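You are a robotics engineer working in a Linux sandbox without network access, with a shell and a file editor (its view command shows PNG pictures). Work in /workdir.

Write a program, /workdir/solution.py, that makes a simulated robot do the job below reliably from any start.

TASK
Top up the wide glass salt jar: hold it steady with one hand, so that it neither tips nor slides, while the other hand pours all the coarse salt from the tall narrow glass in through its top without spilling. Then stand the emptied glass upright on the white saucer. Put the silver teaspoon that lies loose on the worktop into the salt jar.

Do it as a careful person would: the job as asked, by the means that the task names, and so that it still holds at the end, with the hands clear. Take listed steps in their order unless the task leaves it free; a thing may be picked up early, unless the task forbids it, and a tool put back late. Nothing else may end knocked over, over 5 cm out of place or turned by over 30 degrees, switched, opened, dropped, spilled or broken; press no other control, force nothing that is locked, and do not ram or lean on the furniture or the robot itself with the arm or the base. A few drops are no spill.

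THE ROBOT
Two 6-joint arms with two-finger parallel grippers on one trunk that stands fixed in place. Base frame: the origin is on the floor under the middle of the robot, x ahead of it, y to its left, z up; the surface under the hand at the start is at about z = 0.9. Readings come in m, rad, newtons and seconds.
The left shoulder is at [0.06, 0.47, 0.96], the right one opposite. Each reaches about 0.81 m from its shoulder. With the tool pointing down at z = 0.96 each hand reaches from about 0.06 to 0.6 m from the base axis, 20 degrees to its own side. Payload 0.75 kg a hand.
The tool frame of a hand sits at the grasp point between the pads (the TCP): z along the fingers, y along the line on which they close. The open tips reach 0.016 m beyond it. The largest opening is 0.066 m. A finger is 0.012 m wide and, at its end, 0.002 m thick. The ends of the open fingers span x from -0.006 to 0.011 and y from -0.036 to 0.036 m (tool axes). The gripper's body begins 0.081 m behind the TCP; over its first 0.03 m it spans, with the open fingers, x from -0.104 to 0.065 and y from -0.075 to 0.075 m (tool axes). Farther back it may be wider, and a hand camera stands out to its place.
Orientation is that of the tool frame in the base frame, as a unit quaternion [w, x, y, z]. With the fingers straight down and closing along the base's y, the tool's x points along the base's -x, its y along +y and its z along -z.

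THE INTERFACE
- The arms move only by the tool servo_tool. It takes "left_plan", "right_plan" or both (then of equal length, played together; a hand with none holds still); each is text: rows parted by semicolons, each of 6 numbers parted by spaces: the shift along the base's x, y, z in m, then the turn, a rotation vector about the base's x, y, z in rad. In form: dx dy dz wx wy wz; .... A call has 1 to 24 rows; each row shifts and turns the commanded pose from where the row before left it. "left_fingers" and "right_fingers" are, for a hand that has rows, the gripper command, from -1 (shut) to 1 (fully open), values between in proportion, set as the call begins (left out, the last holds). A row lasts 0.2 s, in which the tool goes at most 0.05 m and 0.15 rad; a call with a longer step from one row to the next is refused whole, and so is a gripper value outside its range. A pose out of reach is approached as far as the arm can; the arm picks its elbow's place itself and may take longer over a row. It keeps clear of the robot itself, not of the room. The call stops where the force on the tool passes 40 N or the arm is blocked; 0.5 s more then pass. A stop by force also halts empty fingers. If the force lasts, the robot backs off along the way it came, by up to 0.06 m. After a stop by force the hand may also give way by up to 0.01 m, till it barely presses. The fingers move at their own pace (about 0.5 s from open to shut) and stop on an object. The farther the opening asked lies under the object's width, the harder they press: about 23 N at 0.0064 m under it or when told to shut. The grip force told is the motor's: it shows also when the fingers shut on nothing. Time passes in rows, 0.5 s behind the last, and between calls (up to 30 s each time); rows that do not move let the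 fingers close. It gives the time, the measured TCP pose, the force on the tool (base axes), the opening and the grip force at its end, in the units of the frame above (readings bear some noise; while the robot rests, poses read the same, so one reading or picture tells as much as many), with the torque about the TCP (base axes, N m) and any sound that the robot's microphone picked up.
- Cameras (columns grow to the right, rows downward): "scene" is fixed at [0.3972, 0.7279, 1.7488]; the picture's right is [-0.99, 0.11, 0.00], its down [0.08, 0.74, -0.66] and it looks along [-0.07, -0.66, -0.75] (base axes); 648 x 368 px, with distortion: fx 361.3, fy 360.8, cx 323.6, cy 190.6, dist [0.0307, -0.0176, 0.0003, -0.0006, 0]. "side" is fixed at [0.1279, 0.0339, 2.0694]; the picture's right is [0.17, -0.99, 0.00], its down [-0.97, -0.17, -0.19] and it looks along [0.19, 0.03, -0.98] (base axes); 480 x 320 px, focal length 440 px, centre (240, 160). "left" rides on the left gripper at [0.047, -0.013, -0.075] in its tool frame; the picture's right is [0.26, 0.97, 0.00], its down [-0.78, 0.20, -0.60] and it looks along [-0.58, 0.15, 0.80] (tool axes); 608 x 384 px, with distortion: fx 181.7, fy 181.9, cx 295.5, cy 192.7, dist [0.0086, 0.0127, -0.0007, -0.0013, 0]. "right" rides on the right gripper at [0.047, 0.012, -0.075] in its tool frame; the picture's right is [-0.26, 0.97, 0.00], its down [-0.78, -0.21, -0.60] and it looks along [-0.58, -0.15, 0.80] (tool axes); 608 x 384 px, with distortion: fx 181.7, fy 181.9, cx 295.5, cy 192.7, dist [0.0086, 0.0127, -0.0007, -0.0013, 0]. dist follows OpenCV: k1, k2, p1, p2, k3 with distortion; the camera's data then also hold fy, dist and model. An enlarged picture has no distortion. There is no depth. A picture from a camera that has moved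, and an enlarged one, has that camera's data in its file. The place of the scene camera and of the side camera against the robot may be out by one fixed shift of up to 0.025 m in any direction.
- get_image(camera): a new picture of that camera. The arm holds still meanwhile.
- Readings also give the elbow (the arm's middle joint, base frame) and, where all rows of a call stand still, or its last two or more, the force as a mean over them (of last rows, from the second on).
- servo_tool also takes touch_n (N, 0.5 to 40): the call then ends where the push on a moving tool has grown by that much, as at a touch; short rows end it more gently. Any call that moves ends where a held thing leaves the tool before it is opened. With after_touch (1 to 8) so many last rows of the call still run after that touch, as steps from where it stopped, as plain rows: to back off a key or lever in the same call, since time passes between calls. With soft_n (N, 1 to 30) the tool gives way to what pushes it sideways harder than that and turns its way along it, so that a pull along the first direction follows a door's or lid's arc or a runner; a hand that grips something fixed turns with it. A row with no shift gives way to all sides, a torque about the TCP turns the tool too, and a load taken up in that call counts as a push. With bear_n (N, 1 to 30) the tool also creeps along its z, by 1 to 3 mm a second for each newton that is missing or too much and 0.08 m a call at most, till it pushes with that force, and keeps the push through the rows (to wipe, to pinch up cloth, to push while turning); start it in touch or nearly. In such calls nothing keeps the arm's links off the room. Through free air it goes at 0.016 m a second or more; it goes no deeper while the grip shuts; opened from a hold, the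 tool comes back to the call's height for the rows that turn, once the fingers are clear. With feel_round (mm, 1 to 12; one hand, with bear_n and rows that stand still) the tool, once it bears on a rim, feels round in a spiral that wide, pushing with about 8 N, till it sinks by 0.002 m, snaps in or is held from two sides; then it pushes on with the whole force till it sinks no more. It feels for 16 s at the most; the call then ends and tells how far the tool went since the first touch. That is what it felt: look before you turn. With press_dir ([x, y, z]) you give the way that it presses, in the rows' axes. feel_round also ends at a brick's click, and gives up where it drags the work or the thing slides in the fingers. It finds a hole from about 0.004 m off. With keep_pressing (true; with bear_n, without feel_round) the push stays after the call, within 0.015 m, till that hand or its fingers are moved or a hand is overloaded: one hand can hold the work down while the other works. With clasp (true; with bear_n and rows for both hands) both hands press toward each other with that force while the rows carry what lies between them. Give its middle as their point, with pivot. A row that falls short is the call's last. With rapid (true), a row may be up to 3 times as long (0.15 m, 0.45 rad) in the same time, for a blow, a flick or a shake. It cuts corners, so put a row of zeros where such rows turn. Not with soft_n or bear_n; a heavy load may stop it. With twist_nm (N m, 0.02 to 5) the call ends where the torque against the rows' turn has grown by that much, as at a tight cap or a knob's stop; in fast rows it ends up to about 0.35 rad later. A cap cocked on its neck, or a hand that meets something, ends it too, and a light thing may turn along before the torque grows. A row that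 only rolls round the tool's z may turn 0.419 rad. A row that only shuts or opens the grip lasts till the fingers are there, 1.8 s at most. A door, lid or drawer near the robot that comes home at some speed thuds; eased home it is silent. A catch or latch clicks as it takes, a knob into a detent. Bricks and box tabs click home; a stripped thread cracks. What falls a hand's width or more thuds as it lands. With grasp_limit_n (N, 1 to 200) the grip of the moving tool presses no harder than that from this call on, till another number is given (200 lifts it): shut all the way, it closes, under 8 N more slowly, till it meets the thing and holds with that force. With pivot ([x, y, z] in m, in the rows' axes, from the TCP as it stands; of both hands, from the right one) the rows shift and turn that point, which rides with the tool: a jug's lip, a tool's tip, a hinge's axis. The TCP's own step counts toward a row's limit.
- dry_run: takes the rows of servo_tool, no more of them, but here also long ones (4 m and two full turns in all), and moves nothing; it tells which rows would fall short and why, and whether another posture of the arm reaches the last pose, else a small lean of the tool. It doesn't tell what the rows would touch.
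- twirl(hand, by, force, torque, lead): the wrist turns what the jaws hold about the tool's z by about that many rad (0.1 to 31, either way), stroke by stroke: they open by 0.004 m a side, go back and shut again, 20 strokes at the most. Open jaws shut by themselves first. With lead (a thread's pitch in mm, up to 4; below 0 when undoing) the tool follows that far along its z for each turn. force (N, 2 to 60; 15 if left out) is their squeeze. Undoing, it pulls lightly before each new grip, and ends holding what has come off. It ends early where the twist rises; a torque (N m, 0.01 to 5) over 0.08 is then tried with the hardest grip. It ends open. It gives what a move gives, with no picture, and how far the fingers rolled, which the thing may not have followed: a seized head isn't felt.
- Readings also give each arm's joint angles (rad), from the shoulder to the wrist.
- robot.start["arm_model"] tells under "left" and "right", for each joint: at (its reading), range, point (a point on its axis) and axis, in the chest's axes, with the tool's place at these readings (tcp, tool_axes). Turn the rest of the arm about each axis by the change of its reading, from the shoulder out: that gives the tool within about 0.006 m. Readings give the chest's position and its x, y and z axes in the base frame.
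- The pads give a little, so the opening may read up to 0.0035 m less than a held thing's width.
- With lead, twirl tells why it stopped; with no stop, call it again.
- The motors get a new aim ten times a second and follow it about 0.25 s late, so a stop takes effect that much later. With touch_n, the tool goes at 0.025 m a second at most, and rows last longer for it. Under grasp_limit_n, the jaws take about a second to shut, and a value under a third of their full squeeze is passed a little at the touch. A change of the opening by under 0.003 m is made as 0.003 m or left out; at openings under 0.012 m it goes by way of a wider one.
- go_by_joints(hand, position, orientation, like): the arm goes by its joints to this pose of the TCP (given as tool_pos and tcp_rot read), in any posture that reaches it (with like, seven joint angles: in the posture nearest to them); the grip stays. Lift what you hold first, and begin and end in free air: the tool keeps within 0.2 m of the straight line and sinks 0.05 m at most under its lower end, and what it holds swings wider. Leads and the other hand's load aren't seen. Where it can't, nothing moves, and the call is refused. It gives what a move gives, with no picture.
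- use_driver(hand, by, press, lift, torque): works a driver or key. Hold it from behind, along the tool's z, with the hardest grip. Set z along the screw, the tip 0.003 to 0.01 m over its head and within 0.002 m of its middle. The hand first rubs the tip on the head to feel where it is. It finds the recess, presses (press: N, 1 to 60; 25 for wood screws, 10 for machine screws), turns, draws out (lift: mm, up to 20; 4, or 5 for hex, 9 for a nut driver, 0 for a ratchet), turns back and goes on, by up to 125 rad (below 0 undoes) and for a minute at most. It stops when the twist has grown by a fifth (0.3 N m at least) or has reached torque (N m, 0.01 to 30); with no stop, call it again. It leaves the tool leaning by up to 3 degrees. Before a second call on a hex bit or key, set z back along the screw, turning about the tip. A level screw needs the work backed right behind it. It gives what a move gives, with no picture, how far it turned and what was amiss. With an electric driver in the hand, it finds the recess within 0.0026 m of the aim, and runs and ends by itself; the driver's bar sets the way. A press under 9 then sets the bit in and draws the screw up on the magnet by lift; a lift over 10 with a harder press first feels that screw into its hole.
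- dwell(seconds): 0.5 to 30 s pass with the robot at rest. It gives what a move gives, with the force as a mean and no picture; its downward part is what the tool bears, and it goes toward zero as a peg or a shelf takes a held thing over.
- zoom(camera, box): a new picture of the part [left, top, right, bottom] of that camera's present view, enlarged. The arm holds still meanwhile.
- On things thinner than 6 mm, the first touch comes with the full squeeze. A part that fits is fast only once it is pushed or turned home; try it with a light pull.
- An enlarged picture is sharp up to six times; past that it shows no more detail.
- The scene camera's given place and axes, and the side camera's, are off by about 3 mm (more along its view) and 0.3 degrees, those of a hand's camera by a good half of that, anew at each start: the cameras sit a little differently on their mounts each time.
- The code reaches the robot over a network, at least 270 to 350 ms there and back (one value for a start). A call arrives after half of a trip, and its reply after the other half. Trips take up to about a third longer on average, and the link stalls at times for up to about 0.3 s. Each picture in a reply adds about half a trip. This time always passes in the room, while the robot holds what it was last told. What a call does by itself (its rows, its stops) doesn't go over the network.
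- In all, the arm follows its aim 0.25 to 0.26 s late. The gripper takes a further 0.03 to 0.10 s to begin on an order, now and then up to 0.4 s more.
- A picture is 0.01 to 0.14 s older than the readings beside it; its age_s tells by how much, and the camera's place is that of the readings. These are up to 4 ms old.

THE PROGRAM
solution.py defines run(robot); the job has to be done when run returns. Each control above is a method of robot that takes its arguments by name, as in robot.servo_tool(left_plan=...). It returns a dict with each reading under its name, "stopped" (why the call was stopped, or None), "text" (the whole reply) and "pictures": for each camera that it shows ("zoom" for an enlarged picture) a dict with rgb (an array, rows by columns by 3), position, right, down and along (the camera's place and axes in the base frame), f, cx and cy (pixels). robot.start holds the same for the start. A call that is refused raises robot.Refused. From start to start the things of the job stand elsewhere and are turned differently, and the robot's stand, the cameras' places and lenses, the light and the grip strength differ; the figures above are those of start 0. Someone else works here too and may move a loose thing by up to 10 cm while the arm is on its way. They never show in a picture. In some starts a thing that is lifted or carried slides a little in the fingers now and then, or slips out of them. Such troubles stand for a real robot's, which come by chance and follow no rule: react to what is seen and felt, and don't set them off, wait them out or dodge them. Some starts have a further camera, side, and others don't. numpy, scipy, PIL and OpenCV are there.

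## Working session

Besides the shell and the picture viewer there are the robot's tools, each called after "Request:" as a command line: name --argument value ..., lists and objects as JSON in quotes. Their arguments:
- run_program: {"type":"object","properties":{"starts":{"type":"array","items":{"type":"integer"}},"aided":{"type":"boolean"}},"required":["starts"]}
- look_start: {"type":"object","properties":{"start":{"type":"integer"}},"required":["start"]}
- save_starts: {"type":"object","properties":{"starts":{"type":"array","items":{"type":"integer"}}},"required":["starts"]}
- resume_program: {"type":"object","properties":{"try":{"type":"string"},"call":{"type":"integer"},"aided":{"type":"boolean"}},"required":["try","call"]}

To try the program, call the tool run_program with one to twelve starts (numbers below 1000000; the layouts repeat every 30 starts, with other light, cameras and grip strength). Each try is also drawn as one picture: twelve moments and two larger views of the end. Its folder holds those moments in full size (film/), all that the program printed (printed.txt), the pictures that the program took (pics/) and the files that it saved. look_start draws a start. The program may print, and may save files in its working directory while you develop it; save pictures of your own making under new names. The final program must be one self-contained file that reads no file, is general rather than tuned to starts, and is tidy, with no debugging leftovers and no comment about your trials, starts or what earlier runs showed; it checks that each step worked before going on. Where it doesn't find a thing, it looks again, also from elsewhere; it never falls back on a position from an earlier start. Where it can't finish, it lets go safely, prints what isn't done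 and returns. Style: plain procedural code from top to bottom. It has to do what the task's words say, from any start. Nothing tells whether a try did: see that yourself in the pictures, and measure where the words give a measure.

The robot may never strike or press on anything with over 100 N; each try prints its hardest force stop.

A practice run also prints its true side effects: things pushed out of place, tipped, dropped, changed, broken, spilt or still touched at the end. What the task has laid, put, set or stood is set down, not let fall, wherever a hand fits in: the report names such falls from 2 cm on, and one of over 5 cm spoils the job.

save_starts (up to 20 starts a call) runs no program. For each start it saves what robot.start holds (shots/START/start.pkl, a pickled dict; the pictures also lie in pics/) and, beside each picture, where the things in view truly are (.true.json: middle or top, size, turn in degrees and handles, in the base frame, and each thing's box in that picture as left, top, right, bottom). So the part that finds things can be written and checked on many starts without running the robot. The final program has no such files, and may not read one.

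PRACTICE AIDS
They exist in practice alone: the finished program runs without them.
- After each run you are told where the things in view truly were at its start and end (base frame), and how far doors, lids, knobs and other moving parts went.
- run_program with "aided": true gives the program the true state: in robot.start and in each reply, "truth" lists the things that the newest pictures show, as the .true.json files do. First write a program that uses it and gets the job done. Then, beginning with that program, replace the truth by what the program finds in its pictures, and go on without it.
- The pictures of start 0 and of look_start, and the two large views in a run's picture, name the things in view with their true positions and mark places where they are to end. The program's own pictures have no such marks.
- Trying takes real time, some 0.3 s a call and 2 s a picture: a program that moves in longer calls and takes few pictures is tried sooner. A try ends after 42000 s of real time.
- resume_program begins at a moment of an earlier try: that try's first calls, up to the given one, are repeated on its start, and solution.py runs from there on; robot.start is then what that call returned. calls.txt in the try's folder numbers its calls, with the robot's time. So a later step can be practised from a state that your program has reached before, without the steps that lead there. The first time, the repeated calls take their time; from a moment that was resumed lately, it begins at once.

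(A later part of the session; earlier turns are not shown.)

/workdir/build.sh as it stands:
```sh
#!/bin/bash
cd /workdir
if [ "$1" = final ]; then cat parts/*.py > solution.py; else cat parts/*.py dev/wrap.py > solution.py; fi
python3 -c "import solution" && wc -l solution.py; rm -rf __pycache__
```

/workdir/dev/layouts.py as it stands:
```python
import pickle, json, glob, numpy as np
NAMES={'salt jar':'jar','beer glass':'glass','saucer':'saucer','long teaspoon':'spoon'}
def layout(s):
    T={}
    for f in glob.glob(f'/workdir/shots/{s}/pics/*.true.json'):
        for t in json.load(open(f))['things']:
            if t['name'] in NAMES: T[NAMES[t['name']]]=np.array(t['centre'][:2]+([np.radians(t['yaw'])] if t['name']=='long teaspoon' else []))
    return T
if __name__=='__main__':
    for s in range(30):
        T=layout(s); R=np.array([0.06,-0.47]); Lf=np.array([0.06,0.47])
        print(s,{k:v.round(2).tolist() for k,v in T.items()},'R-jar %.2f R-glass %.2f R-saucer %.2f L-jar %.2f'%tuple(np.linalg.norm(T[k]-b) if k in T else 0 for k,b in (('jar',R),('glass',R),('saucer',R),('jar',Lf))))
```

```bash
cd /workdir; head -6 runs/019_start19/printed.txt; ./build.sh; cd dev; (python3 fake.py $(seq 0 14) > /tmp/fa.txt 2>&1 &  sleep 5; python3 fake.py $(seq 15 29) > /tmp/fb.txt 2>&1; wait); cat /tmp/fa.txt /tmp/fb.txt
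```

```text
0.3/5 1.8/5 0.9/6 2.1/6 2.7/6 2.1/7 -0.0/9 -0.0/11 0.5/16 0.0/8 a-22 p86 o-2 fz8 dz-2.1 dy0.1 | 7.7 t0 z0.904 | 7.7 t11 z0.918
1.6/0 1.0/3 -0.4/4 0.4/4 0.4/6 0.1/7 -1.2/8 1.0/11 -0.4/12 -0.2/12 0.6/7 a-22 p86 o2 fz7 dz-1.9 dy0.4 | 7.7 t0 z0.904 | 7.7 t0 z0.923
0.7/2 2.1/4 1.5/2 -0.2/2 2.0/3 0.6/2 1.2/3 1.0/4 0.3/7 0.7/9 -1.2/9 0.1/11 0.0/13 0.0/-0 a-40 p86 o-2 fz-0 dz-1.2 dy0.9 | 9.7 t0 z0.904 | 9.7 t0 z0.923
-0.7/2 -0.5/4 0.7/4 -0.2/7 0.3/7 -0.5/8 0.6/9 -0.6/10 0.7/12 0.4/14 -1.0/4 a-40 p86 o2 fz4 dz-1.2 dy0.4 | 9.9 t0 z0.904 | 9.9 t0 z0.924
1.2/1 1.7/1 0.6/-0 1.2/1 1.4/2 -0.5/3 2.1/2 0.9/2 1.1/6 -0.9/7 0.1/9 0.2/11 0.2/12 -0.5/13 -0.0/6 a-22 p75 o-2 fz6 dz-1.3 dy0.0 | 8.1 t0 z0.904 | 8.1 t1 z0.922
1.4/0 1.2/0 -0.5/3 0.9/5 -0.5/6 0.4/7 0.2/9 -0.2/9 0.1/11 -0.8/12 0.0/6 a-22 p75 o2 fz6 dz-1.5 dy-0.5 | 7.9 t0 z0.904 | 7.7 t0 z0.923
1553 solution.py
0 OK  rows 543 gap 8 take_glas tilt 10 thL 0.82 thR 1.00 | g5 h82 p24 way[120, 1, 13, 14] sp a-12 p86 in7 23s
1 OK  rows 576 gap 8 lay_spoon tilt 5 thL 0.92 thR 0.78 | g4 h-38 p24 way[38, -1, 13, 14] sp a-34 p75 in3 31s
2 OK  rows 599 gap 8 lay_spoon tilt 14 thL 0.73 thR 0.42 | g8 h-38 p24 way[60, 1, 0, 26] sp a-34 p75 in3 19s
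3 OK  rows 570 gap 8 lay_spoon tilt 3 thL 0.92 thR 0.95 | g4 h-7 p24 way[30, -1, 13, 14] sp a-34 p75 in3 27s
4 OK  rows 539 gap 8 tip_glass tilt 2 thL 0.81 thR 0.51 | g6 h-15 p24 way[30, -1, 7, 14] sp a-38 p75 in2 23s
5 OK  rows 581 gap 8 tip_glass tilt 11 thL 0.72 thR 1.09 | g5 h82 p24 way[135, 1, 13, 14] sp a-38 p75 in2 25s
6 OK  rows 524 gap 7 tip_glass tilt 4 thL 0.54 thR 0.76 | g5 h68 p24 way[98, 1, 7, 14] sp a-38 p75 in3 18s
7 OK  rows 531 gap 8 tip_glass tilt 4 thL 0.56 thR 1.16 | g4 h-7 p24 way[22, -1, 13, 14] sp a-38 p75 in2 22s
8 OK  rows 556 gap 8 tip_glass tilt 4 thL 0.81 thR 1.29 | g5 h15 p24 way[0, -1, 13, 14] sp a-12 p86 in7 23s
9 OK  rows 533 gap 8 tip_glass tilt 4 thL 0.89 thR 0.86 | g4 h90 p24 way[112, 1, 13, 14] sp a-38 p60 in2 35s
10 OK  rows 546 gap 8 tip_glass tilt 7 thL 0.82 thR 1.17 | g4 h0 p24 way[15, -1, 13, 14] sp a-38 p75 in2 25s
11 OK  rows 552 gap 8 lay_spoon tilt 5 thL 0.92 thR 0.77 | g4 h-22 p24 way[30, -1, 13, 14] sp a-34 p75 in3 27s
12 OK  rows 567 gap 4 lay_spoon tilt 2 thL 0.89 thR 1.04 | g4 h-38 p24 way[15, -1, 13, 14] sp a-35 p86 in4 27s
13 OK  rows 539 gap 8 tip_glass tilt 5 thL 0.53 thR 1.31 | g4 h-22 p24 way[15, -1, 13, 14] sp a-38 p75 in2 22s
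14 OK  rows 540 gap 7 tip_glass tilt 8 thL 0.57 thR 0.90 | g5 h52 p24 way[90, 1, 7, 14] sp a-34 p75 in6 16s
15 OK  rows 578 gap 8 tip_glass tilt 4 thL 0.68 thR 1.22 | g4 h-22 p24 way[22, -1, 13, 14] sp a-38 p75 in3 19s
16 OK  rows 556 gap 8 lay_spoon tilt 2 thL 0.60 thR 0.97 | g4 h-38 p24 way[15, -1, 13, 14] sp a-34 p75 in3 25s
17 OK  rows 529 gap 8 tip_glass tilt 6 thL 0.74 thR 1.15 | g4 h-15 p24 way[15, -1, 13, 14] sp a-38 p75 in2 25s
18 OK  rows 531 gap 8 tip_glass tilt 8 thL 0.57 thR 1.36 | g5 h-22 p24 way[22, -1, 13, 14] sp a-38 p75 in3 19s
19 OK  rows 553 gap 6 lay_spoon tilt 6 thL 0.37 thR 0.80 | g14 h75 p24 way[98, 1, 0, 26] sp a-30 p86 in11 15s
20 OK  rows 521 gap 8 tip_glass tilt 2 thL 0.92 thR 0.73 | g4 h-15 p24 way[38, -1, 7, 14] sp a-38 p60 in2 30s
21 OK  rows 509 gap 6 take_spoo tilt 3 thL 0.81 thR 1.21 | g4 h0 p24 way[15, -1, 13, 14] sp a-17 p86 in7 21s
22 OK  rows 540 gap 8 tip_glass tilt 3 thL 0.67 thR 1.00 | g4 h-22 p24 way[22, -1, 13, 14] sp a-38 p75 in3 19s
23 OK  rows 538 gap 8 tip_glass tilt 7 thL 0.52 thR 1.19 | g5 h75 p24 way[105, 1, 13, 14] sp a-38 p75 in3 19s
24 OK  rows 541 gap 8 tip_glass tilt 2 thL 0.53 thR 0.93 | g4 h-30 p24 way[22, -1, 13, 14] sp a-38 p75 in3 21s
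25 OK  rows 567 gap 8 lay_spoon tilt 8 thL 0.79 thR 1.00 | g4 h-22 p24 way[15, -1, 13, 14] sp a-34 p75 in3 24s
26 OK  rows 521 gap 8 tip_glass tilt 6 thL 0.92 thR 1.17 | g4 h7 p24 way[15, -1, 13, 14] sp a-38 p75 in2 31s
27 OK  rows 531 gap 6 tip_glass tilt 11 thL 0.92 thR 0.47 | g8 h-15 p6 way[45, -1, 0, 14] sp a-38 p75 in2 23s
28 OK  rows 526 gap 8 tip_glass tilt 9 thL 0.66 thR 1.31 | g5 h15 p24 way[22, -1, 13, 14] sp a-38 p75 in3 18s
29 OK  rows 541 gap 8 tip_glass tilt 2 thL 0.68 thR 0.65 | g5 h-38 p24 way[22, -1, 13, 14] sp a-38 p75 in3 20s
```

Request:
run_program --starts '[7,9,10,11,12,14,15,16]' --aided true

```text
start 7: the program ran to its end; ended at 344 s after 149 calls; force stops 0; side effects: none; picture: runs/020_start7/film.png
truly, at the start (base frame, m): salt jar middle [0.448, 0.017, 0.959], turned -178.0 degrees; beer glass middle [0.635, -0.185, 0.963], turned 15.0 degrees; saucer middle [0.436, -0.414, 0.907], turned -151.0 degrees; long teaspoon middle [0.435, 0.293, 0.904], turned 84.0 degrees; washer extra rinse button middle [0.25, 0.462, 0.776], slid to -0.0 (shut 0.0, open 0.002); washer temperature button middle [0.25, 0.496, 0.776], slid to -0.0 (shut 0.0, open 0.002); washer spin speed button middle [0.25, 0.428, 0.776], slid to -0.0 (shut 0.0, open 0.002); washer programme dial middle [0.242, 0.59, 0.793], turned to 0.0 degrees (shut 0.0, open 270.0); washer start button middle [0.25, 0.333, 0.776], slid to -0.0 (shut 0.0, open 0.002)
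truly, at the end (base frame, m): salt jar middle [0.449, 0.017, 0.959], turned -179.0 degrees; beer glass middle [0.438, -0.411, 0.969], turned -34.0 degrees; saucer middle [0.436, -0.414, 0.907], turned -151.0 degrees; long teaspoon middle [0.452, 0.016, 0.978], turned 124.0 degrees; dishwasher quick button middle [0.288, -0.077, 0.783], slid to -0.0 (shut 0.0, open 0.002); dishwasher power button middle [0.288, 0.063, 0.783], slid to -0.0 (shut 0.0, open 0.002); dishwasher intensive button middle [0.288, -0.045, 0.783], slid to -0.0 (shut 0.0, open 0.002); dishwasher eco button middle [0.288, 0.019, 0.783], slid to -0.0 (shut 0.0, open 0.002); dishwasher auto button middle [0.288, -0.013, 0.783], slid to -0.0 (shut 0.0, open 0.002)
truly, parts that move: washer extra rinse button slides from 0 (shut) to 2 (open) mm: -0 at the start, -0 to -0 on the way, -0 at the end; washer temperature button slides from 0 (shut) to 2 (open) mm: -0 at the start, -0 to -0 on the way, -0 at the end; washer spin speed button slides from 0 (shut) to 2 (open) mm: -0 at the start, -0 to -0 on the way, -0 at the end; washer programme dial turns from 0 (shut) to 270 (open) degrees: 0 at the start, 0 to 0 on the way, 0 at the end; washer start button slides from 0 (shut) to 2 (open) mm: -0 at the start, -0 to -0 on the way, -0 at the end; dishwasher power button slides from 0 (shut) to 2 (open) mm: -0 at the start, -0 to -0 on the way, -0 at the end; dishwasher eco button slides from 0 (shut) to 2 (open) mm: -0 at the start, -0 to -0 on the way, -0 at the end; dishwasher auto button slides from 0 (shut) to 2 (open) mm: -0 at the start, -0 to -0 on the way, -0 at the end
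Done: the salt is in the jar, the glass on the saucer and the teaspoon in the jar.

start 9: the program ran to its end; ended at 364 s after 156 calls; force stops 0; side effects: none; picture: runs/020_start9/film.png
truly, at the start (base frame, m): salt jar middle [0.344, 0.096, 0.959], turned 112.0 degrees; beer glass middle [0.521, -0.083, 0.963], turned 149.0 degrees; saucer middle [0.345, -0.104, 0.907], turned -116.0 degrees; long teaspoon middle [0.481, 0.252, 0.904], turned -40.0 degrees; washer programme dial middle [0.192, 0.641, 0.793], turned to 0.0 degrees (shut 0.0, open 270.0); slotted turner middle [0.635, -0.475, 0.951], turned -49.0 degrees; saucepan middle [0.451, -0.802, 0.967], turned 75.0 degrees
truly, at the end (base frame, m): salt jar middle [0.34, 0.097, 0.959], turned 109.0 degrees; beer glass middle [0.342, -0.1, 0.969], turned 171.0 degrees; saucer middle [0.345, -0.104, 0.907], turned -116.0 degrees; long teaspoon middle [0.338, 0.091, 0.972], turned 81.0 degrees; dishwasher delay button middle [0.238, -0.224, 0.783], slid to -0.0 (shut 0.0, open 0.002); dishwasher power button middle [0.238, 0.113, 0.783], slid to -0.0 (shut 0.0, open 0.002); dishwasher eco button middle [0.238, 0.069, 0.783], slid to -0.0 (shut 0.0, open 0.002); dishwasher auto button middle [0.238, 0.037, 0.783], slid to -0.0 (shut 0.0, open 0.002); dishwasher quick button middle [0.238, -0.027, 0.783], slid to -0.0 (shut 0.0, open 0.002); dishwasher intensive button middle [0.238, 0.005, 0.783], slid to -0.0 (shut 0.0, open 0.002)
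truly, parts that move: washer programme dial turns from 0 (shut) to 270 (open) degrees: 0 at the start, 0 to 0 on the way, 0 at the end; tongs arm turns from 0 (shut) to 18 (open) degrees: 0.2 at the start, 0.2 to 0.2 on the way, 0.2 at the end; tongs lock ring slides from 0 (shut) to 6 (open) mm: 0 at the start, 0 to 0 on the way, 0 at the end; dishwasher delay button slides from 0 (shut) to 2 (open) mm: -0 at the start, -0 to -0 on the way, -0 at the end; dishwasher eco button slides from 0 (shut) to 2 (open) mm: -0 at the start, -0 to -0 on the way, -0 at the end; dishwasher power button slides from 0 (shut) to 2 (open) mm: -0 at the start, -0 to -0 on the way, -0 at the end; dishwasher auto button slides from 0 (shut) to 2 (open) mm: -0 at the start, -0 to -0 on the way, -0 at the end; dishwasher intensive button slides from 0 (shut) to 2 (open) mm: -0 at the start, -0 to -0 on the way, -0 at the end
  [105] close_look jar -> False
  [106] hold_jar -> False
  [107] pour_salt -> False
Done: the salt is in the jar, the glass on the saucer and the teaspoon in the jar.

start 10: the program ran to its end; ended at 360 s after 152 calls; force stops 0; side effects: none; picture: runs/020_start10/film.png
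truly, at the start (base frame, m): salt jar middle [0.399, 0.035, 0.959], turned 154.0 degrees; beer glass middle [0.566, -0.137, 0.963], turned 65.0 degrees; saucer middle [0.353, -0.211, 0.907], turned 32.0 degrees; long teaspoon middle [0.395, 0.203, 0.904], turned -93.0 degrees; washer extra rinse button middle [0.25, 0.462, 0.776], slid to -0.0 (shut 0.0, open 0.002); washer temperature button middle [0.25, 0.496, 0.776], slid to -0.0 (shut 0.0, open 0.002); washer spin speed button middle [0.25, 0.428, 0.776], slid to -0.0 (shut 0.0, open 0.002); washer programme dial middle [0.242, 0.59, 0.793], turned to 0.0 degrees (shut 0.0, open 270.0); washer start button middle [0.25, 0.333, 0.776], slid to -0.0 (shut 0.0, open 0.002)
truly, at the end (base frame, m): salt jar middle [0.401, 0.034, 0.959], turned 155.0 degrees; beer glass middle [0.354, -0.21, 0.969], turned 44.0 degrees; saucer middle [0.353, -0.211, 0.907], turned 32.0 degrees; long teaspoon middle [0.404, 0.036, 0.973], turned 105.0 degrees; dishwasher half load button middle [0.288, -0.311, 0.783], slid to -0.0 (shut 0.0, open 0.002); dishwasher quick button middle [0.288, -0.077, 0.783], slid to -0.0 (shut 0.0, open 0.002); dishwasher power button middle [0.288, 0.063, 0.783], slid to -0.0 (shut 0.0, open 0.002); dishwasher intensive button middle [0.288, -0.045, 0.783], slid to -0.0 (shut 0.0, open 0.002); dishwasher eco button middle [0.288, 0.019, 0.783], slid to -0.0 (shut 0.0, open 0.002); dishwasher auto button middle [0.288, -0.013, 0.783], slid to -0.0 (shut 0.0, open 0.002)
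truly, parts that move: washer extra rinse button slides from 0 (shut) to 2 (open) mm: -0 at the start, -0 to -0 on the way, -0 at the end; washer temperature button slides from 0 (shut) to 2 (open) mm: -0 at the start, -0 to -0 on the way, -0 at the end; washer spin speed button slides from 0 (shut) to 2 (open) mm: -0 at the start, -0 to -0 on the way, -0 at the end; washer programme dial turns from 0 (shut) to 270 (open) degrees: 0 at the start, 0 to 0 on the way, 0 at the end; washer start button slides from 0 (shut) to 2 (open) mm: -0 at the start, -0 to -0 on the way, -0 at the end; dishwasher power button slides from 0 (shut) to 2 (open) mm: -0 at the start, -0 to -0 on the way, -0 at the end; dishwasher eco button slides from 0 (shut) to 2 (open) mm: -0 at the start, -0 to -0 on the way, -0 at the end; dishwasher auto button slides from 0 (shut) to 2 (open) mm: -0 at the start, -0 to -0 on the way, -0 at the end
Done: the salt is in the jar, the glass on the saucer and the teaspoon in the jar.

start 11: the program ran to its end; ended at 356 s after 150 calls; force stops 0; side effects: none; picture: runs/020_start11/film.png
truly, at the start (base frame, m): salt jar middle [0.376, 0.145, 0.959], turned -36.0 degrees; beer glass middle [0.535, -0.156, 0.963], turned -61.0 degrees; saucer middle [0.296, -0.073, 0.907], turned 118.0 degrees; long teaspoon middle [0.423, 0.389, 0.904], turned -91.0 degrees; saucepan middle [0.451, -0.752, 0.967], turned 75.0 degrees; slotted turner middle [0.635, -0.425, 0.951], turned -49.0 degrees; washer programme dial middle [0.192, 0.691, 0.793], turned to 0.0 degrees (shut 0.0, open 270.0)
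truly, at the end (base frame, m): salt jar middle [0.376, 0.146, 0.959], turned -37.0 degrees; beer glass middle [0.297, -0.073, 0.969], turned -41.0 degrees; saucer middle [0.296, -0.073, 0.907], turned 118.0 degrees; long teaspoon middle [0.396, 0.158, 0.969], turned -156.0 degrees; dishwasher half load button middle [0.238, -0.211, 0.783], slid to -0.0 (shut 0.0, open 0.002); dishwasher power button middle [0.238, 0.163, 0.783], slid to -0.0 (shut 0.0, open 0.002); dishwasher delay button middle [0.238, -0.174, 0.783], slid to -0.0 (shut 0.0, open 0.002); dishwasher start button middle [0.238, -0.309, 0.783], slid to -0.0 (shut 0.0, open 0.002); dishwasher eco button middle [0.238, 0.119, 0.783], slid to -0.0 (shut 0.0, open 0.002); dishwasher auto button middle [0.238, 0.087, 0.783], slid to -0.0 (shut 0.0, open 0.002); dishwasher intensive button middle [0.238, 0.055, 0.783], slid to -0.0 (shut 0.0, open 0.002); dishwasher quick button middle [0.238, 0.023, 0.783], slid to -0.0 (shut 0.0, open 0.002)
truly, parts that move: washer programme dial turns from 0 (shut) to 270 (open) degrees: 0 at the start, 0 to 0 on the way, 0 at the end; tongs arm turns from 0 (shut) to 18 (open) degrees: 0.2 at the start, 0.2 to 0.2 on the way, 0.2 at the end; dishwasher half load button slides from 0 (shut) to 2 (open) mm: -0 at the start, -0 to -0 on the way, -0 at the end; dishwasher delay button slides from 0 (shut) to 2 (open) mm: -0 at the start, -0 to -0 on the way, -0 at the end; dishwasher start button slides from 0 (shut) to 2 (open) mm: -0 at the start, -0 to -0 on the way, -0 at the end; dishwasher power button slides from 0 (shut) to 2 (open) mm: -0 at the start, -0 to -0 on the way, -0 at the end; dishwasher eco button slides from 0 (shut) to 2 (open) mm: -0 at the start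, -0 to -0 on the way, -0 at the end; dishwasher auto button slides from 0 (shut) to 2 (open) mm: -0 at the start, -0 to -0 on the way, -0 at the end
Done: the salt is in the jar, the glass on the saucer and the teaspoon in the jar.

start 12: the program ran to its end; ended at 354 s after 150 calls; force stops 0; side effects: cana tipped; picture: runs/020_start12/film.png
truly, at the start (base frame, m): salt jar middle [0.34, 0.073, 0.959], turned -158.0 degrees; beer glass middle [0.481, -0.187, 0.963], turned -97.0 degrees; saucer middle [0.344, -0.179, 0.907], turned -167.0 degrees; long teaspoon middle [0.393, 0.422, 0.904], turned -56.0 degrees; saucepan middle [0.451, -0.752, 0.967], turned 75.0 degrees; slotted turner middle [0.635, -0.425, 0.951], turned -49.0 degrees; washer programme dial middle [0.192, 0.691, 0.793], turned to 0.0 degrees (shut 0.0, open 270.0)
truly, at the end (base frame, m): salt jar middle [0.342, 0.072, 0.959], turned -157.0 degrees; beer glass middle [0.389, -0.054, 0.927], turned -87.0 degrees; saucer middle [0.344, -0.179, 0.907], turned -167.0 degrees; long teaspoon middle [0.393, 0.422, 0.904], turned -56.0 degrees; dishwasher power button middle [0.238, 0.163, 0.783], slid to -0.0 (shut 0.0, open 0.002); dishwasher half load button middle [0.238, -0.211, 0.783], slid to -0.0 (shut 0.0, open 0.002); dishwasher delay button middle [0.238, -0.174, 0.783], slid to -0.0 (shut 0.0, open 0.002); dishwasher eco button middle [0.238, 0.119, 0.783], slid to -0.0 (shut 0.0, open 0.002); dishwasher auto button middle [0.238, 0.087, 0.783], slid to -0.0 (shut 0.0, open 0.002); dishwasher intensive button middle [0.238, 0.055, 0.783], slid to -0.0 (shut 0.0, open 0.002); dishwasher quick button middle [0.238, 0.023, 0.783], slid to -0.0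 (shut 0.0, open 0.002); washer start button middle [0.2, 0.434, 0.776], slid to -0.0 (shut 0.0, open 0.002)
truly, parts that move: washer programme dial turns from 0 (shut) to 270 (open) degrees: 0 at the start, 0 to 0 on the way, 0 at the end; tongs arm turns from 0 (shut) to 18 (open) degrees: 0.2 at the start, 0.2 to 0.2 on the way, 0.2 at the end; washer start button slides from 0 (shut) to 2 (open) mm: -0 at the start, -0 to -0 on the way, -0 at the end; dishwasher quick button slides from 0 (shut) to 2 (open) mm: -0 at the start, -0 to -0 on the way, -0 at the end; dishwasher intensive button slides from 0 (shut) to 2 (open) mm: -0 at the start, -0 to -0 on the way, -0 at the end; dishwasher auto button slides from 0 (shut) to 2 (open) mm: -0 at the start, -0 to -0 on the way, -0 at the end; dishwasher eco button slides from 0 (shut) to 2 (open) mm: -0 at the start, -0 to -0 on the way, -0 at the end; dishwasher power button slides from 0 (shut) to 2 (open) mm: -0 at the start, -0 to -0 on the way, -0 at the end
  [116] STOP stopped in row 19 (right hand): the held thing left the tool; the commanded pose is now the measured one time: 191.9 left_tool_pos: [0.4033, 0.0695, 1.0221] left_tcp_rot: [0.343, 0.634, -0.609, 0.331] left
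  [117] follow right -> False
  [118] carry_glass -> False
  [119] pour_salt -> False
  [144] close_look glass -> False
  [145] come_to right glass -> False
  [146] take_glass -> False
  [147] pour_salt -> False
  [167] close_look glass -> False
  [168] come_to right glass -> False
  [169] take_glass -> False
  [170] pour_salt -> False
Not done: pour the salt into the jar; stand the glass on the saucer; put the teaspoon into the jar

start 14: the program ran to its end; ended at 355 s after 150 calls; force stops 0; side effects: none; picture: runs/020_start14/film.png
truly, at the start (base frame, m): salt jar middle [0.517, -0.008, 0.959], turned 179.0 degrees; beer glass middle [0.563, -0.164, 0.963], turned 40.0 degrees; saucer middle [0.389, -0.205, 0.907], turned 139.0 degrees; long teaspoon middle [0.581, 0.244, 0.904], turned -14.0 degrees; washer start button middle [0.25, 0.434, 0.776], slid to -0.0 (shut 0.0, open 0.002); washer spin speed button middle [0.25, 0.528, 0.776], slid to -0.0 (shut 0.0, open 0.002); washer extra rinse button middle [0.25, 0.562, 0.776], slid to -0.0 (shut 0.0, open 0.002); washer temperature button middle [0.25, 0.596, 0.776], slid to -0.0 (shut 0.0, open 0.002); saucepan middle [0.501, -0.752, 0.967], turned 75.0 degrees; washer programme dial middle [0.242, 0.691, 0.793], turned to 0.0 degrees (shut 0.0, open 270.0)
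truly, at the end (base frame, m): salt jar middle [0.518, -0.008, 0.959], turned 180.0 degrees; beer glass middle [0.39, -0.204, 0.969], turned 99.0 degrees; saucer middle [0.389, -0.205, 0.907], turned 139.0 degrees; long teaspoon middle [0.52, -0.016, 0.973], turned 149.0 degrees; dishwasher power button middle [0.288, 0.163, 0.783], slid to -0.0 (shut 0.0, open 0.002); dishwasher half load button middle [0.288, -0.211, 0.783], slid to -0.0 (shut 0.0, open 0.002); dishwasher delay button middle [0.288, -0.174, 0.783], slid to -0.0 (shut 0.0, open 0.002); dishwasher eco button middle [0.288, 0.119, 0.783], slid to -0.0 (shut 0.0, open 0.002); dishwasher auto button middle [0.288, 0.087, 0.783], slid to -0.0 (shut 0.0, open 0.002); dishwasher intensive button middle [0.288, 0.055, 0.783], slid to -0.0 (shut 0.0, open 0.002); dishwasher quick button middle [0.288, 0.023, 0.783], slid to -0.0 (shut 0.0, open 0.002)
truly, parts that move: washer start button slides from 0 (shut) to 2 (open) mm: -0 at the start, -0 to -0 on the way, -0 at the end; washer spin speed button slides from 0 (shut) to 2 (open) mm: -0 at the start, -0 to -0 on the way, -0 at the end; washer extra rinse button slides from 0 (shut) to 2 (open) mm: -0 at the start, -0 to -0 on the way, -0 at the end; washer temperature button slides from 0 (shut) to 2 (open) mm: -0 at the start, -0 to -0 on the way, -0 at the end; washer programme dial turns from 0 (shut) to 270 (open) degrees: 0 at the start, 0 to 0 on the way, 0 at the end; dishwasher auto button slides from 0 (shut) to 2 (open) mm: -0 at the start, -0 to -0 on the way, -0 at the end; dishwasher intensive button slides from 0 (shut) to 2 (open) mm: -0 at the start, -0 to -0 on the way, -0 at the end; dishwasher eco button slides from 0 (shut) to 2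 (open) mm: -0 at the start, -0 to -0 on the way, -0 at the end
Done: the salt is in the jar, the glass on the saucer and the teaspoon in the jar.

start 15: the program ran to its end; ended at 392 s after 172 calls; force stops 0; side effects: none; picture: runs/020_start15/film.png
truly, at the start (base frame, m): salt jar middle [0.487, 0.003, 0.959], turned 95.0 degrees; beer glass middle [0.462, -0.193, 0.963], turned 106.0 degrees; saucer middle [0.392, -0.311, 0.907], turned -179.0 degrees; long teaspoon middle [0.307, 0.337, 0.904], turned -46.0 degrees; dishwasher start button middle [0.238, -0.359, 0.783], slid to -0.0 (shut 0.0, open 0.002); washer start button middle [0.2, 0.384, 0.776], slid to -0.0 (shut 0.0, open 0.002); washer programme dial middle [0.192, 0.641, 0.793], turned to 0.0 degrees (shut 0.0, open 270.0); slotted turner middle [0.635, -0.475, 0.951], turned -49.0 degrees; saucepan middle [0.451, -0.802, 0.967], turned 75.0 degrees
truly, at the end (base frame, m): salt jar middle [0.487, 0.004, 0.959], turned 94.0 degrees; beer glass middle [0.393, -0.309, 0.969], turned 80.0 degrees; saucer middle [0.392, -0.311, 0.907], turned -179.0 degrees; long teaspoon middle [0.493, 0.0, 0.979], turned 153.0 degrees; dishwasher delay button middle [0.238, -0.224, 0.783], slid to -0.0 (shut 0.0, open 0.002); dishwasher power button middle [0.238, 0.113, 0.783], slid to -0.0 (shut 0.0, open 0.002); dishwasher eco button middle [0.238, 0.069, 0.783], slid to -0.0 (shut 0.0, open 0.002); dishwasher start button middle [0.238, -0.359, 0.783], slid to -0.0 (shut 0.0, open 0.002); dishwasher auto button middle [0.238, 0.037, 0.783], slid to -0.0 (shut 0.0, open 0.002); dishwasher quick button middle [0.238, -0.027, 0.783], slid to -0.0 (shut 0.0, open 0.002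); dishwasher intensive button middle [0.238, 0.005, 0.783], slid to -0.0 (shut 0.0, open 0.002)
truly, parts that move: dishwasher start button slides from 0 (shut) to 2 (open) mm: -0 at the start, -0 to -0 on the way, -0 at the end; washer start button slides from 0 (shut) to 2 (open) mm: -0 at the start, -0 to -0 on the way, -0 at the end; washer programme dial turns from 0 (shut) to 270 (open) degrees: 0 at the start, 0 to 0 on the way, 0 at the end; dishwasher eco button slides from 0 (shut) to 2 (open) mm: -0 at the start, -0 to -0 on the way, -0 at the end; tongs arm turns from 0 (shut) to 18 (open) degrees: 0.2 at the start, 0.2 to 0.2 on the way, 0.2 at the end; dishwasher delay button slides from 0 (shut) to 2 (open) mm: -0 at the start, -0 to -0 on the way, -0 at the end; dishwasher half load button slides from 0 (shut) to 2 (open) mm: -0 at the start, -0 to -0 on the way, -0 at the end; dishwasher auto button slides from 0 (shut) to 2 (open) mm: -0 at the start, -0 to -0 on the way, -0 at the end
  [211] close_look spoon -> False
  [212] take_spoon -> False
  [213] put_spoon -> False
Done: the salt is in the jar, the glass on the saucer and the teaspoon in the jar.

start 16: the program ran to its end; ended at 394 s after 161 calls; force stops 0; side effects: none; picture: runs/020_start16/film.png
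truly, at the start (base frame, m): salt jar middle [0.433, 0.051, 0.959], turned -80.0 degrees; beer glass middle [0.582, -0.211, 0.963], turned 89.0 degrees; saucer middle [0.45, -0.208, 0.907], turned -8.0 degrees; long teaspoon middle [0.366, 0.196, 0.904], turned -32.0 degrees; dishwasher start button middle [0.238, -0.359, 0.783], slid to -0.0 (shut 0.0, open 0.002); washer programme dial middle [0.192, 0.641, 0.793], turned to 0.0 degrees (shut 0.0, open 270.0); slotted turner middle [0.635, -0.475, 0.951], turned -49.0 degrees; dishwasher half load button middle [0.238, -0.261, 0.783], slid to -0.0 (shut 0.0, open 0.002); saucepan middle [0.451, -0.802, 0.967], turned 75.0 degrees
truly, at the end (base frame, m): salt jar middle [0.434, 0.047, 0.959], turned -77.0 degrees; beer glass middle [0.453, -0.209, 0.969], turned 96.0 degrees; saucer middle [0.45, -0.208, 0.907], turned -8.0 degrees; long teaspoon middle [0.433, 0.043, 0.975], turned 169.0 degrees; dishwasher delay button middle [0.238, -0.224, 0.783], slid to -0.0 (shut 0.0, open 0.002); dishwasher power button middle [0.238, 0.113, 0.783], slid to -0.0 (shut 0.0, open 0.002); dishwasher half load button middle [0.238, -0.261, 0.783], slid to -0.0 (shut 0.0, open 0.002); dishwasher eco button middle [0.238, 0.069, 0.783], slid to -0.0 (shut 0.0, open 0.002); dishwasher start button middle [0.238, -0.359, 0.783], slid to -0.0 (shut 0.0, open 0.002); dishwasher auto button middle [0.238, 0.037, 0.783], slid to -0.0 (shut 0.0, open 0.002); dishwasher quick button middle [0.238, -0.027, 0.783], slid to -0.0 (shut 0.0, open 0.002); dishwasher intensive button middle [0.238, 0.005, 0.783], slid to -0.0 (shut 0.0, open 0.002)
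truly, parts that move: dishwasher start button slides from 0 (shut) to 2 (open) mm: -0 at the start, -0 to -0 on the way, -0 at the end; washer programme dial turns from 0 (shut) to 270 (open) degrees: 0 at the start, 0 to 0 on the way, 0 at the end; dishwasher half load button slides from 0 (shut) to 2 (open) mm: -0 at the start, -0 to -0 on the way, -0 at the end; dishwasher power button slides from 0 (shut) to 2 (open) mm: -0 at the start, -0 to -0 on the way, -0 at the end; dishwasher eco button slides from 0 (shut) to 2 (open) mm: -0 at the start, -0 to -0 on the way, -0 at the end; dishwasher auto button slides from 0 (shut) to 2 (open) mm: -0 at the start, -0 to -0 on the way, -0 at the end; dishwasher intensive button slides from 0 (shut) to 2 (open) mm: -0 at the start, -0 to -0 on the way, -0 at the end; dishwasher quick button slides from 0 (shut) to 2 (open) mm: -0 at the start, -0 to -0 on the way, -0 at the end
Done: the salt is in the jar, the glass on the saucer and the teaspoon in the jar.
```

View /workdir/runs/020_start12/film.png

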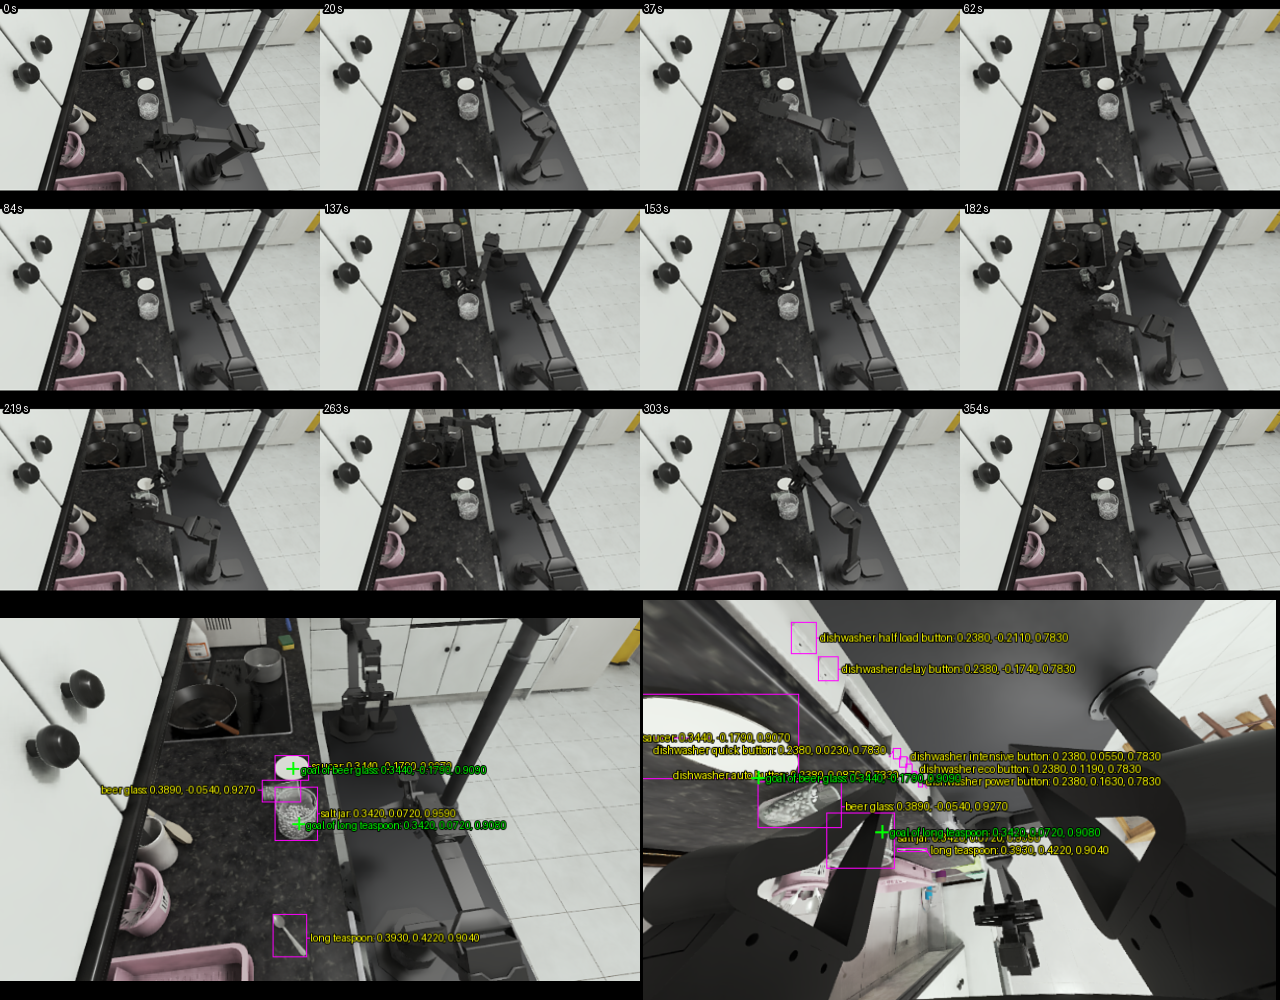

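```bash
cd /workdir/dev; cat trace.py; python3 trace.py 020_start12 70 125
```

```text
from off import *
np.set_printoptions(precision=4,suppress=True,linewidth=200)
L,world,shots=load(sys.argv[1]); a,b=int(sys.argv[2]),int(sys.argv[3])
T={}
for i in range(len(L)):
    n,k,r=L[i][:3]
    if 'time' in r: take_readings(world,r)
    new={NAMES[t['name']]:t for t in r.get('truth',[]) if t['name'] in NAMES}
    ch=' '.join('%s%s y%s t%s'%(q,t['centre'],t.get('yaw'),t.get('tilt')) for q,t in new.items() if q in T and (t['centre']!=T[q]['centre'] or t.get('tilt')!=T[q].get('tilt')))
    T.update(new)
    if not a<=i<b: continue
    if n=='mark':
        th=L[i][3].get('things',{})
        print(i,k['text'],*['%s%s'%(q,np.round(th[q][0][:2],4)) for q in th if q in k['text']])
    elif n=='servo_tool':
        h='left' if 'left_plan' in k else 'right'
        print(i,'t%.0f'%r['time'],h[0],k[h+'_plan'].count(';')+1,tool_pose(world,h)[0],r[h+'_contact_force'],r[h+'_opening'],ch)
    elif ch: print(i,n,ch)
70 t141 r 5 [ 0.4475 -0.1541  0.9648] [10.3, 19.7, -3.7] 0.066 
71 t142 r 4 [ 0.4489 -0.1535  0.9746] [3.4, 9.3, -6.4] 0.066 
73 best_of -> [ 487 -184 -654] 0.69
74 close_look glass -> True glass[ 0.4872 -0.1839]
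75 t145 r 6 [ 0.4661 -0.1679  0.9654] [1.7, 5.5, 4.2] 0.066 
76 t147 r 4 [ 0.4658 -0.1673  0.9653] [-9.4, -14.7, 0.8] 0.066 
77 t148 r 4 [ 0.4666 -0.1679  0.9633] [-2.1, -3.0, 3.3] 0.066 
78 t150 r 6 [ 0.4844 -0.1812  0.9529] [0.2, 3.1, 5.2] 0.066 
80 best_of -> [ 486 -184 -654] 0.76
81 close_look glass -> True glass[ 0.4863 -0.1836]
82 t153 r 1 [ 0.4843 -0.1815  0.9518] [-2.3, -1.8, 4.5] 0.052 glass[0.48, -0.188, 0.963] y-98.0 t0
83 set_fingers right -> 0.052
84 grip_thing right glass -> True
85 take_glass -> True
86 plan_hold -> 3.8
87 t157 l 1 [0.075  0.2109 1.0757] [-2.0, -2.2, 3.4] 0.034 glass[0.481, -0.188, 0.963] y-98.0 t0
88 set_fingers left -> 0.034
89 t162 l 18 [0.204  0.0905 1.1105] [-6.7, 9.0, -6.3] 0.034 
90 t167 l 18 [0.4007 0.0914 1.0517] [-11.8, 5.9, -2.8] 0.034 
91 travel left -> True
95 best_of -> [344  77   0] 0.56
96 close_look jar -> True jar[0.3443 0.0769]
97 come_to left jar -> True jar[0.3443 0.0769]
98 t170 l 5 [0.3995 0.0841 1.0345] [2.7, 0.2, 5.8] 0.034 
99 t172 l 4 [0.4013 0.0823 1.0391] [-10.5, 9.6, -2.0] 0.034 
101 best_of -> [344  77   0] 0.57
102 close_look jar -> True jar[0.3442 0.0768]
103 t175 l 7 [0.4013 0.0708 1.0141] [1.3, 1.1, 5.6] 0.034 
104 t176 l 1 [0.4009 0.0708 1.0141] [-9.6, 4.4, -3.9] 0.034 
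105 t179 l 1 [0.4007 0.0705 1.0149] [-1.0, 0.6, 0.1] 0.0099 jar[0.342, 0.072, 0.959] y-157.0 t0
106 set_fingers left -> 0.0099
108 best_of -> [344  74   0] 0.46
109 close_look jar -> True jar[0.3439 0.0745]
110 hold_jar -> True jar[0.3439 0.0745]
111 plan_pour -> [15. -1. 13. 14.]
112 t182 r 5 [ 0.486  -0.1813  0.9631] [1.0, 1.2, -11.9] 0.052 glass[0.482, -0.187, 0.974] y-98.0 t1
113 t184 r 4 [ 0.4842 -0.1819  0.9737] [13.0, 18.5, -6.0] 0.052 glass[0.48, -0.188, 0.984] y-97.0 t0
115 best_of -> [-3 -1 -2 15  3] 0.80
116 t192 r 19 [ 0.3594 -0.0482  0.9867] [1.4, 2.4, -0.5] 0.0 glass[0.389, -0.058, 0.928] y-87.0 t88
117 follow right -> False
118 carry_glass -> False
119 pour_salt -> False
120 t193 r 1 [ 0.3594 -0.0482  0.9867] [1.8, 7.5, 0.1] 0.0655 glass[0.389, -0.054, 0.927] y-87.0 t89
121 set_fingers right -> 0.0655
122 t196 r 9 [ 0.2882 -0.0725  1.0266] [4.8, 13.6, -4.2] 0.0655 
123 t197 l 1 [0.4011 0.0716 1.0143] [-3.5, 3.1, -1.3] 0.0338 
124 set_fingers left -> 0.0338
```

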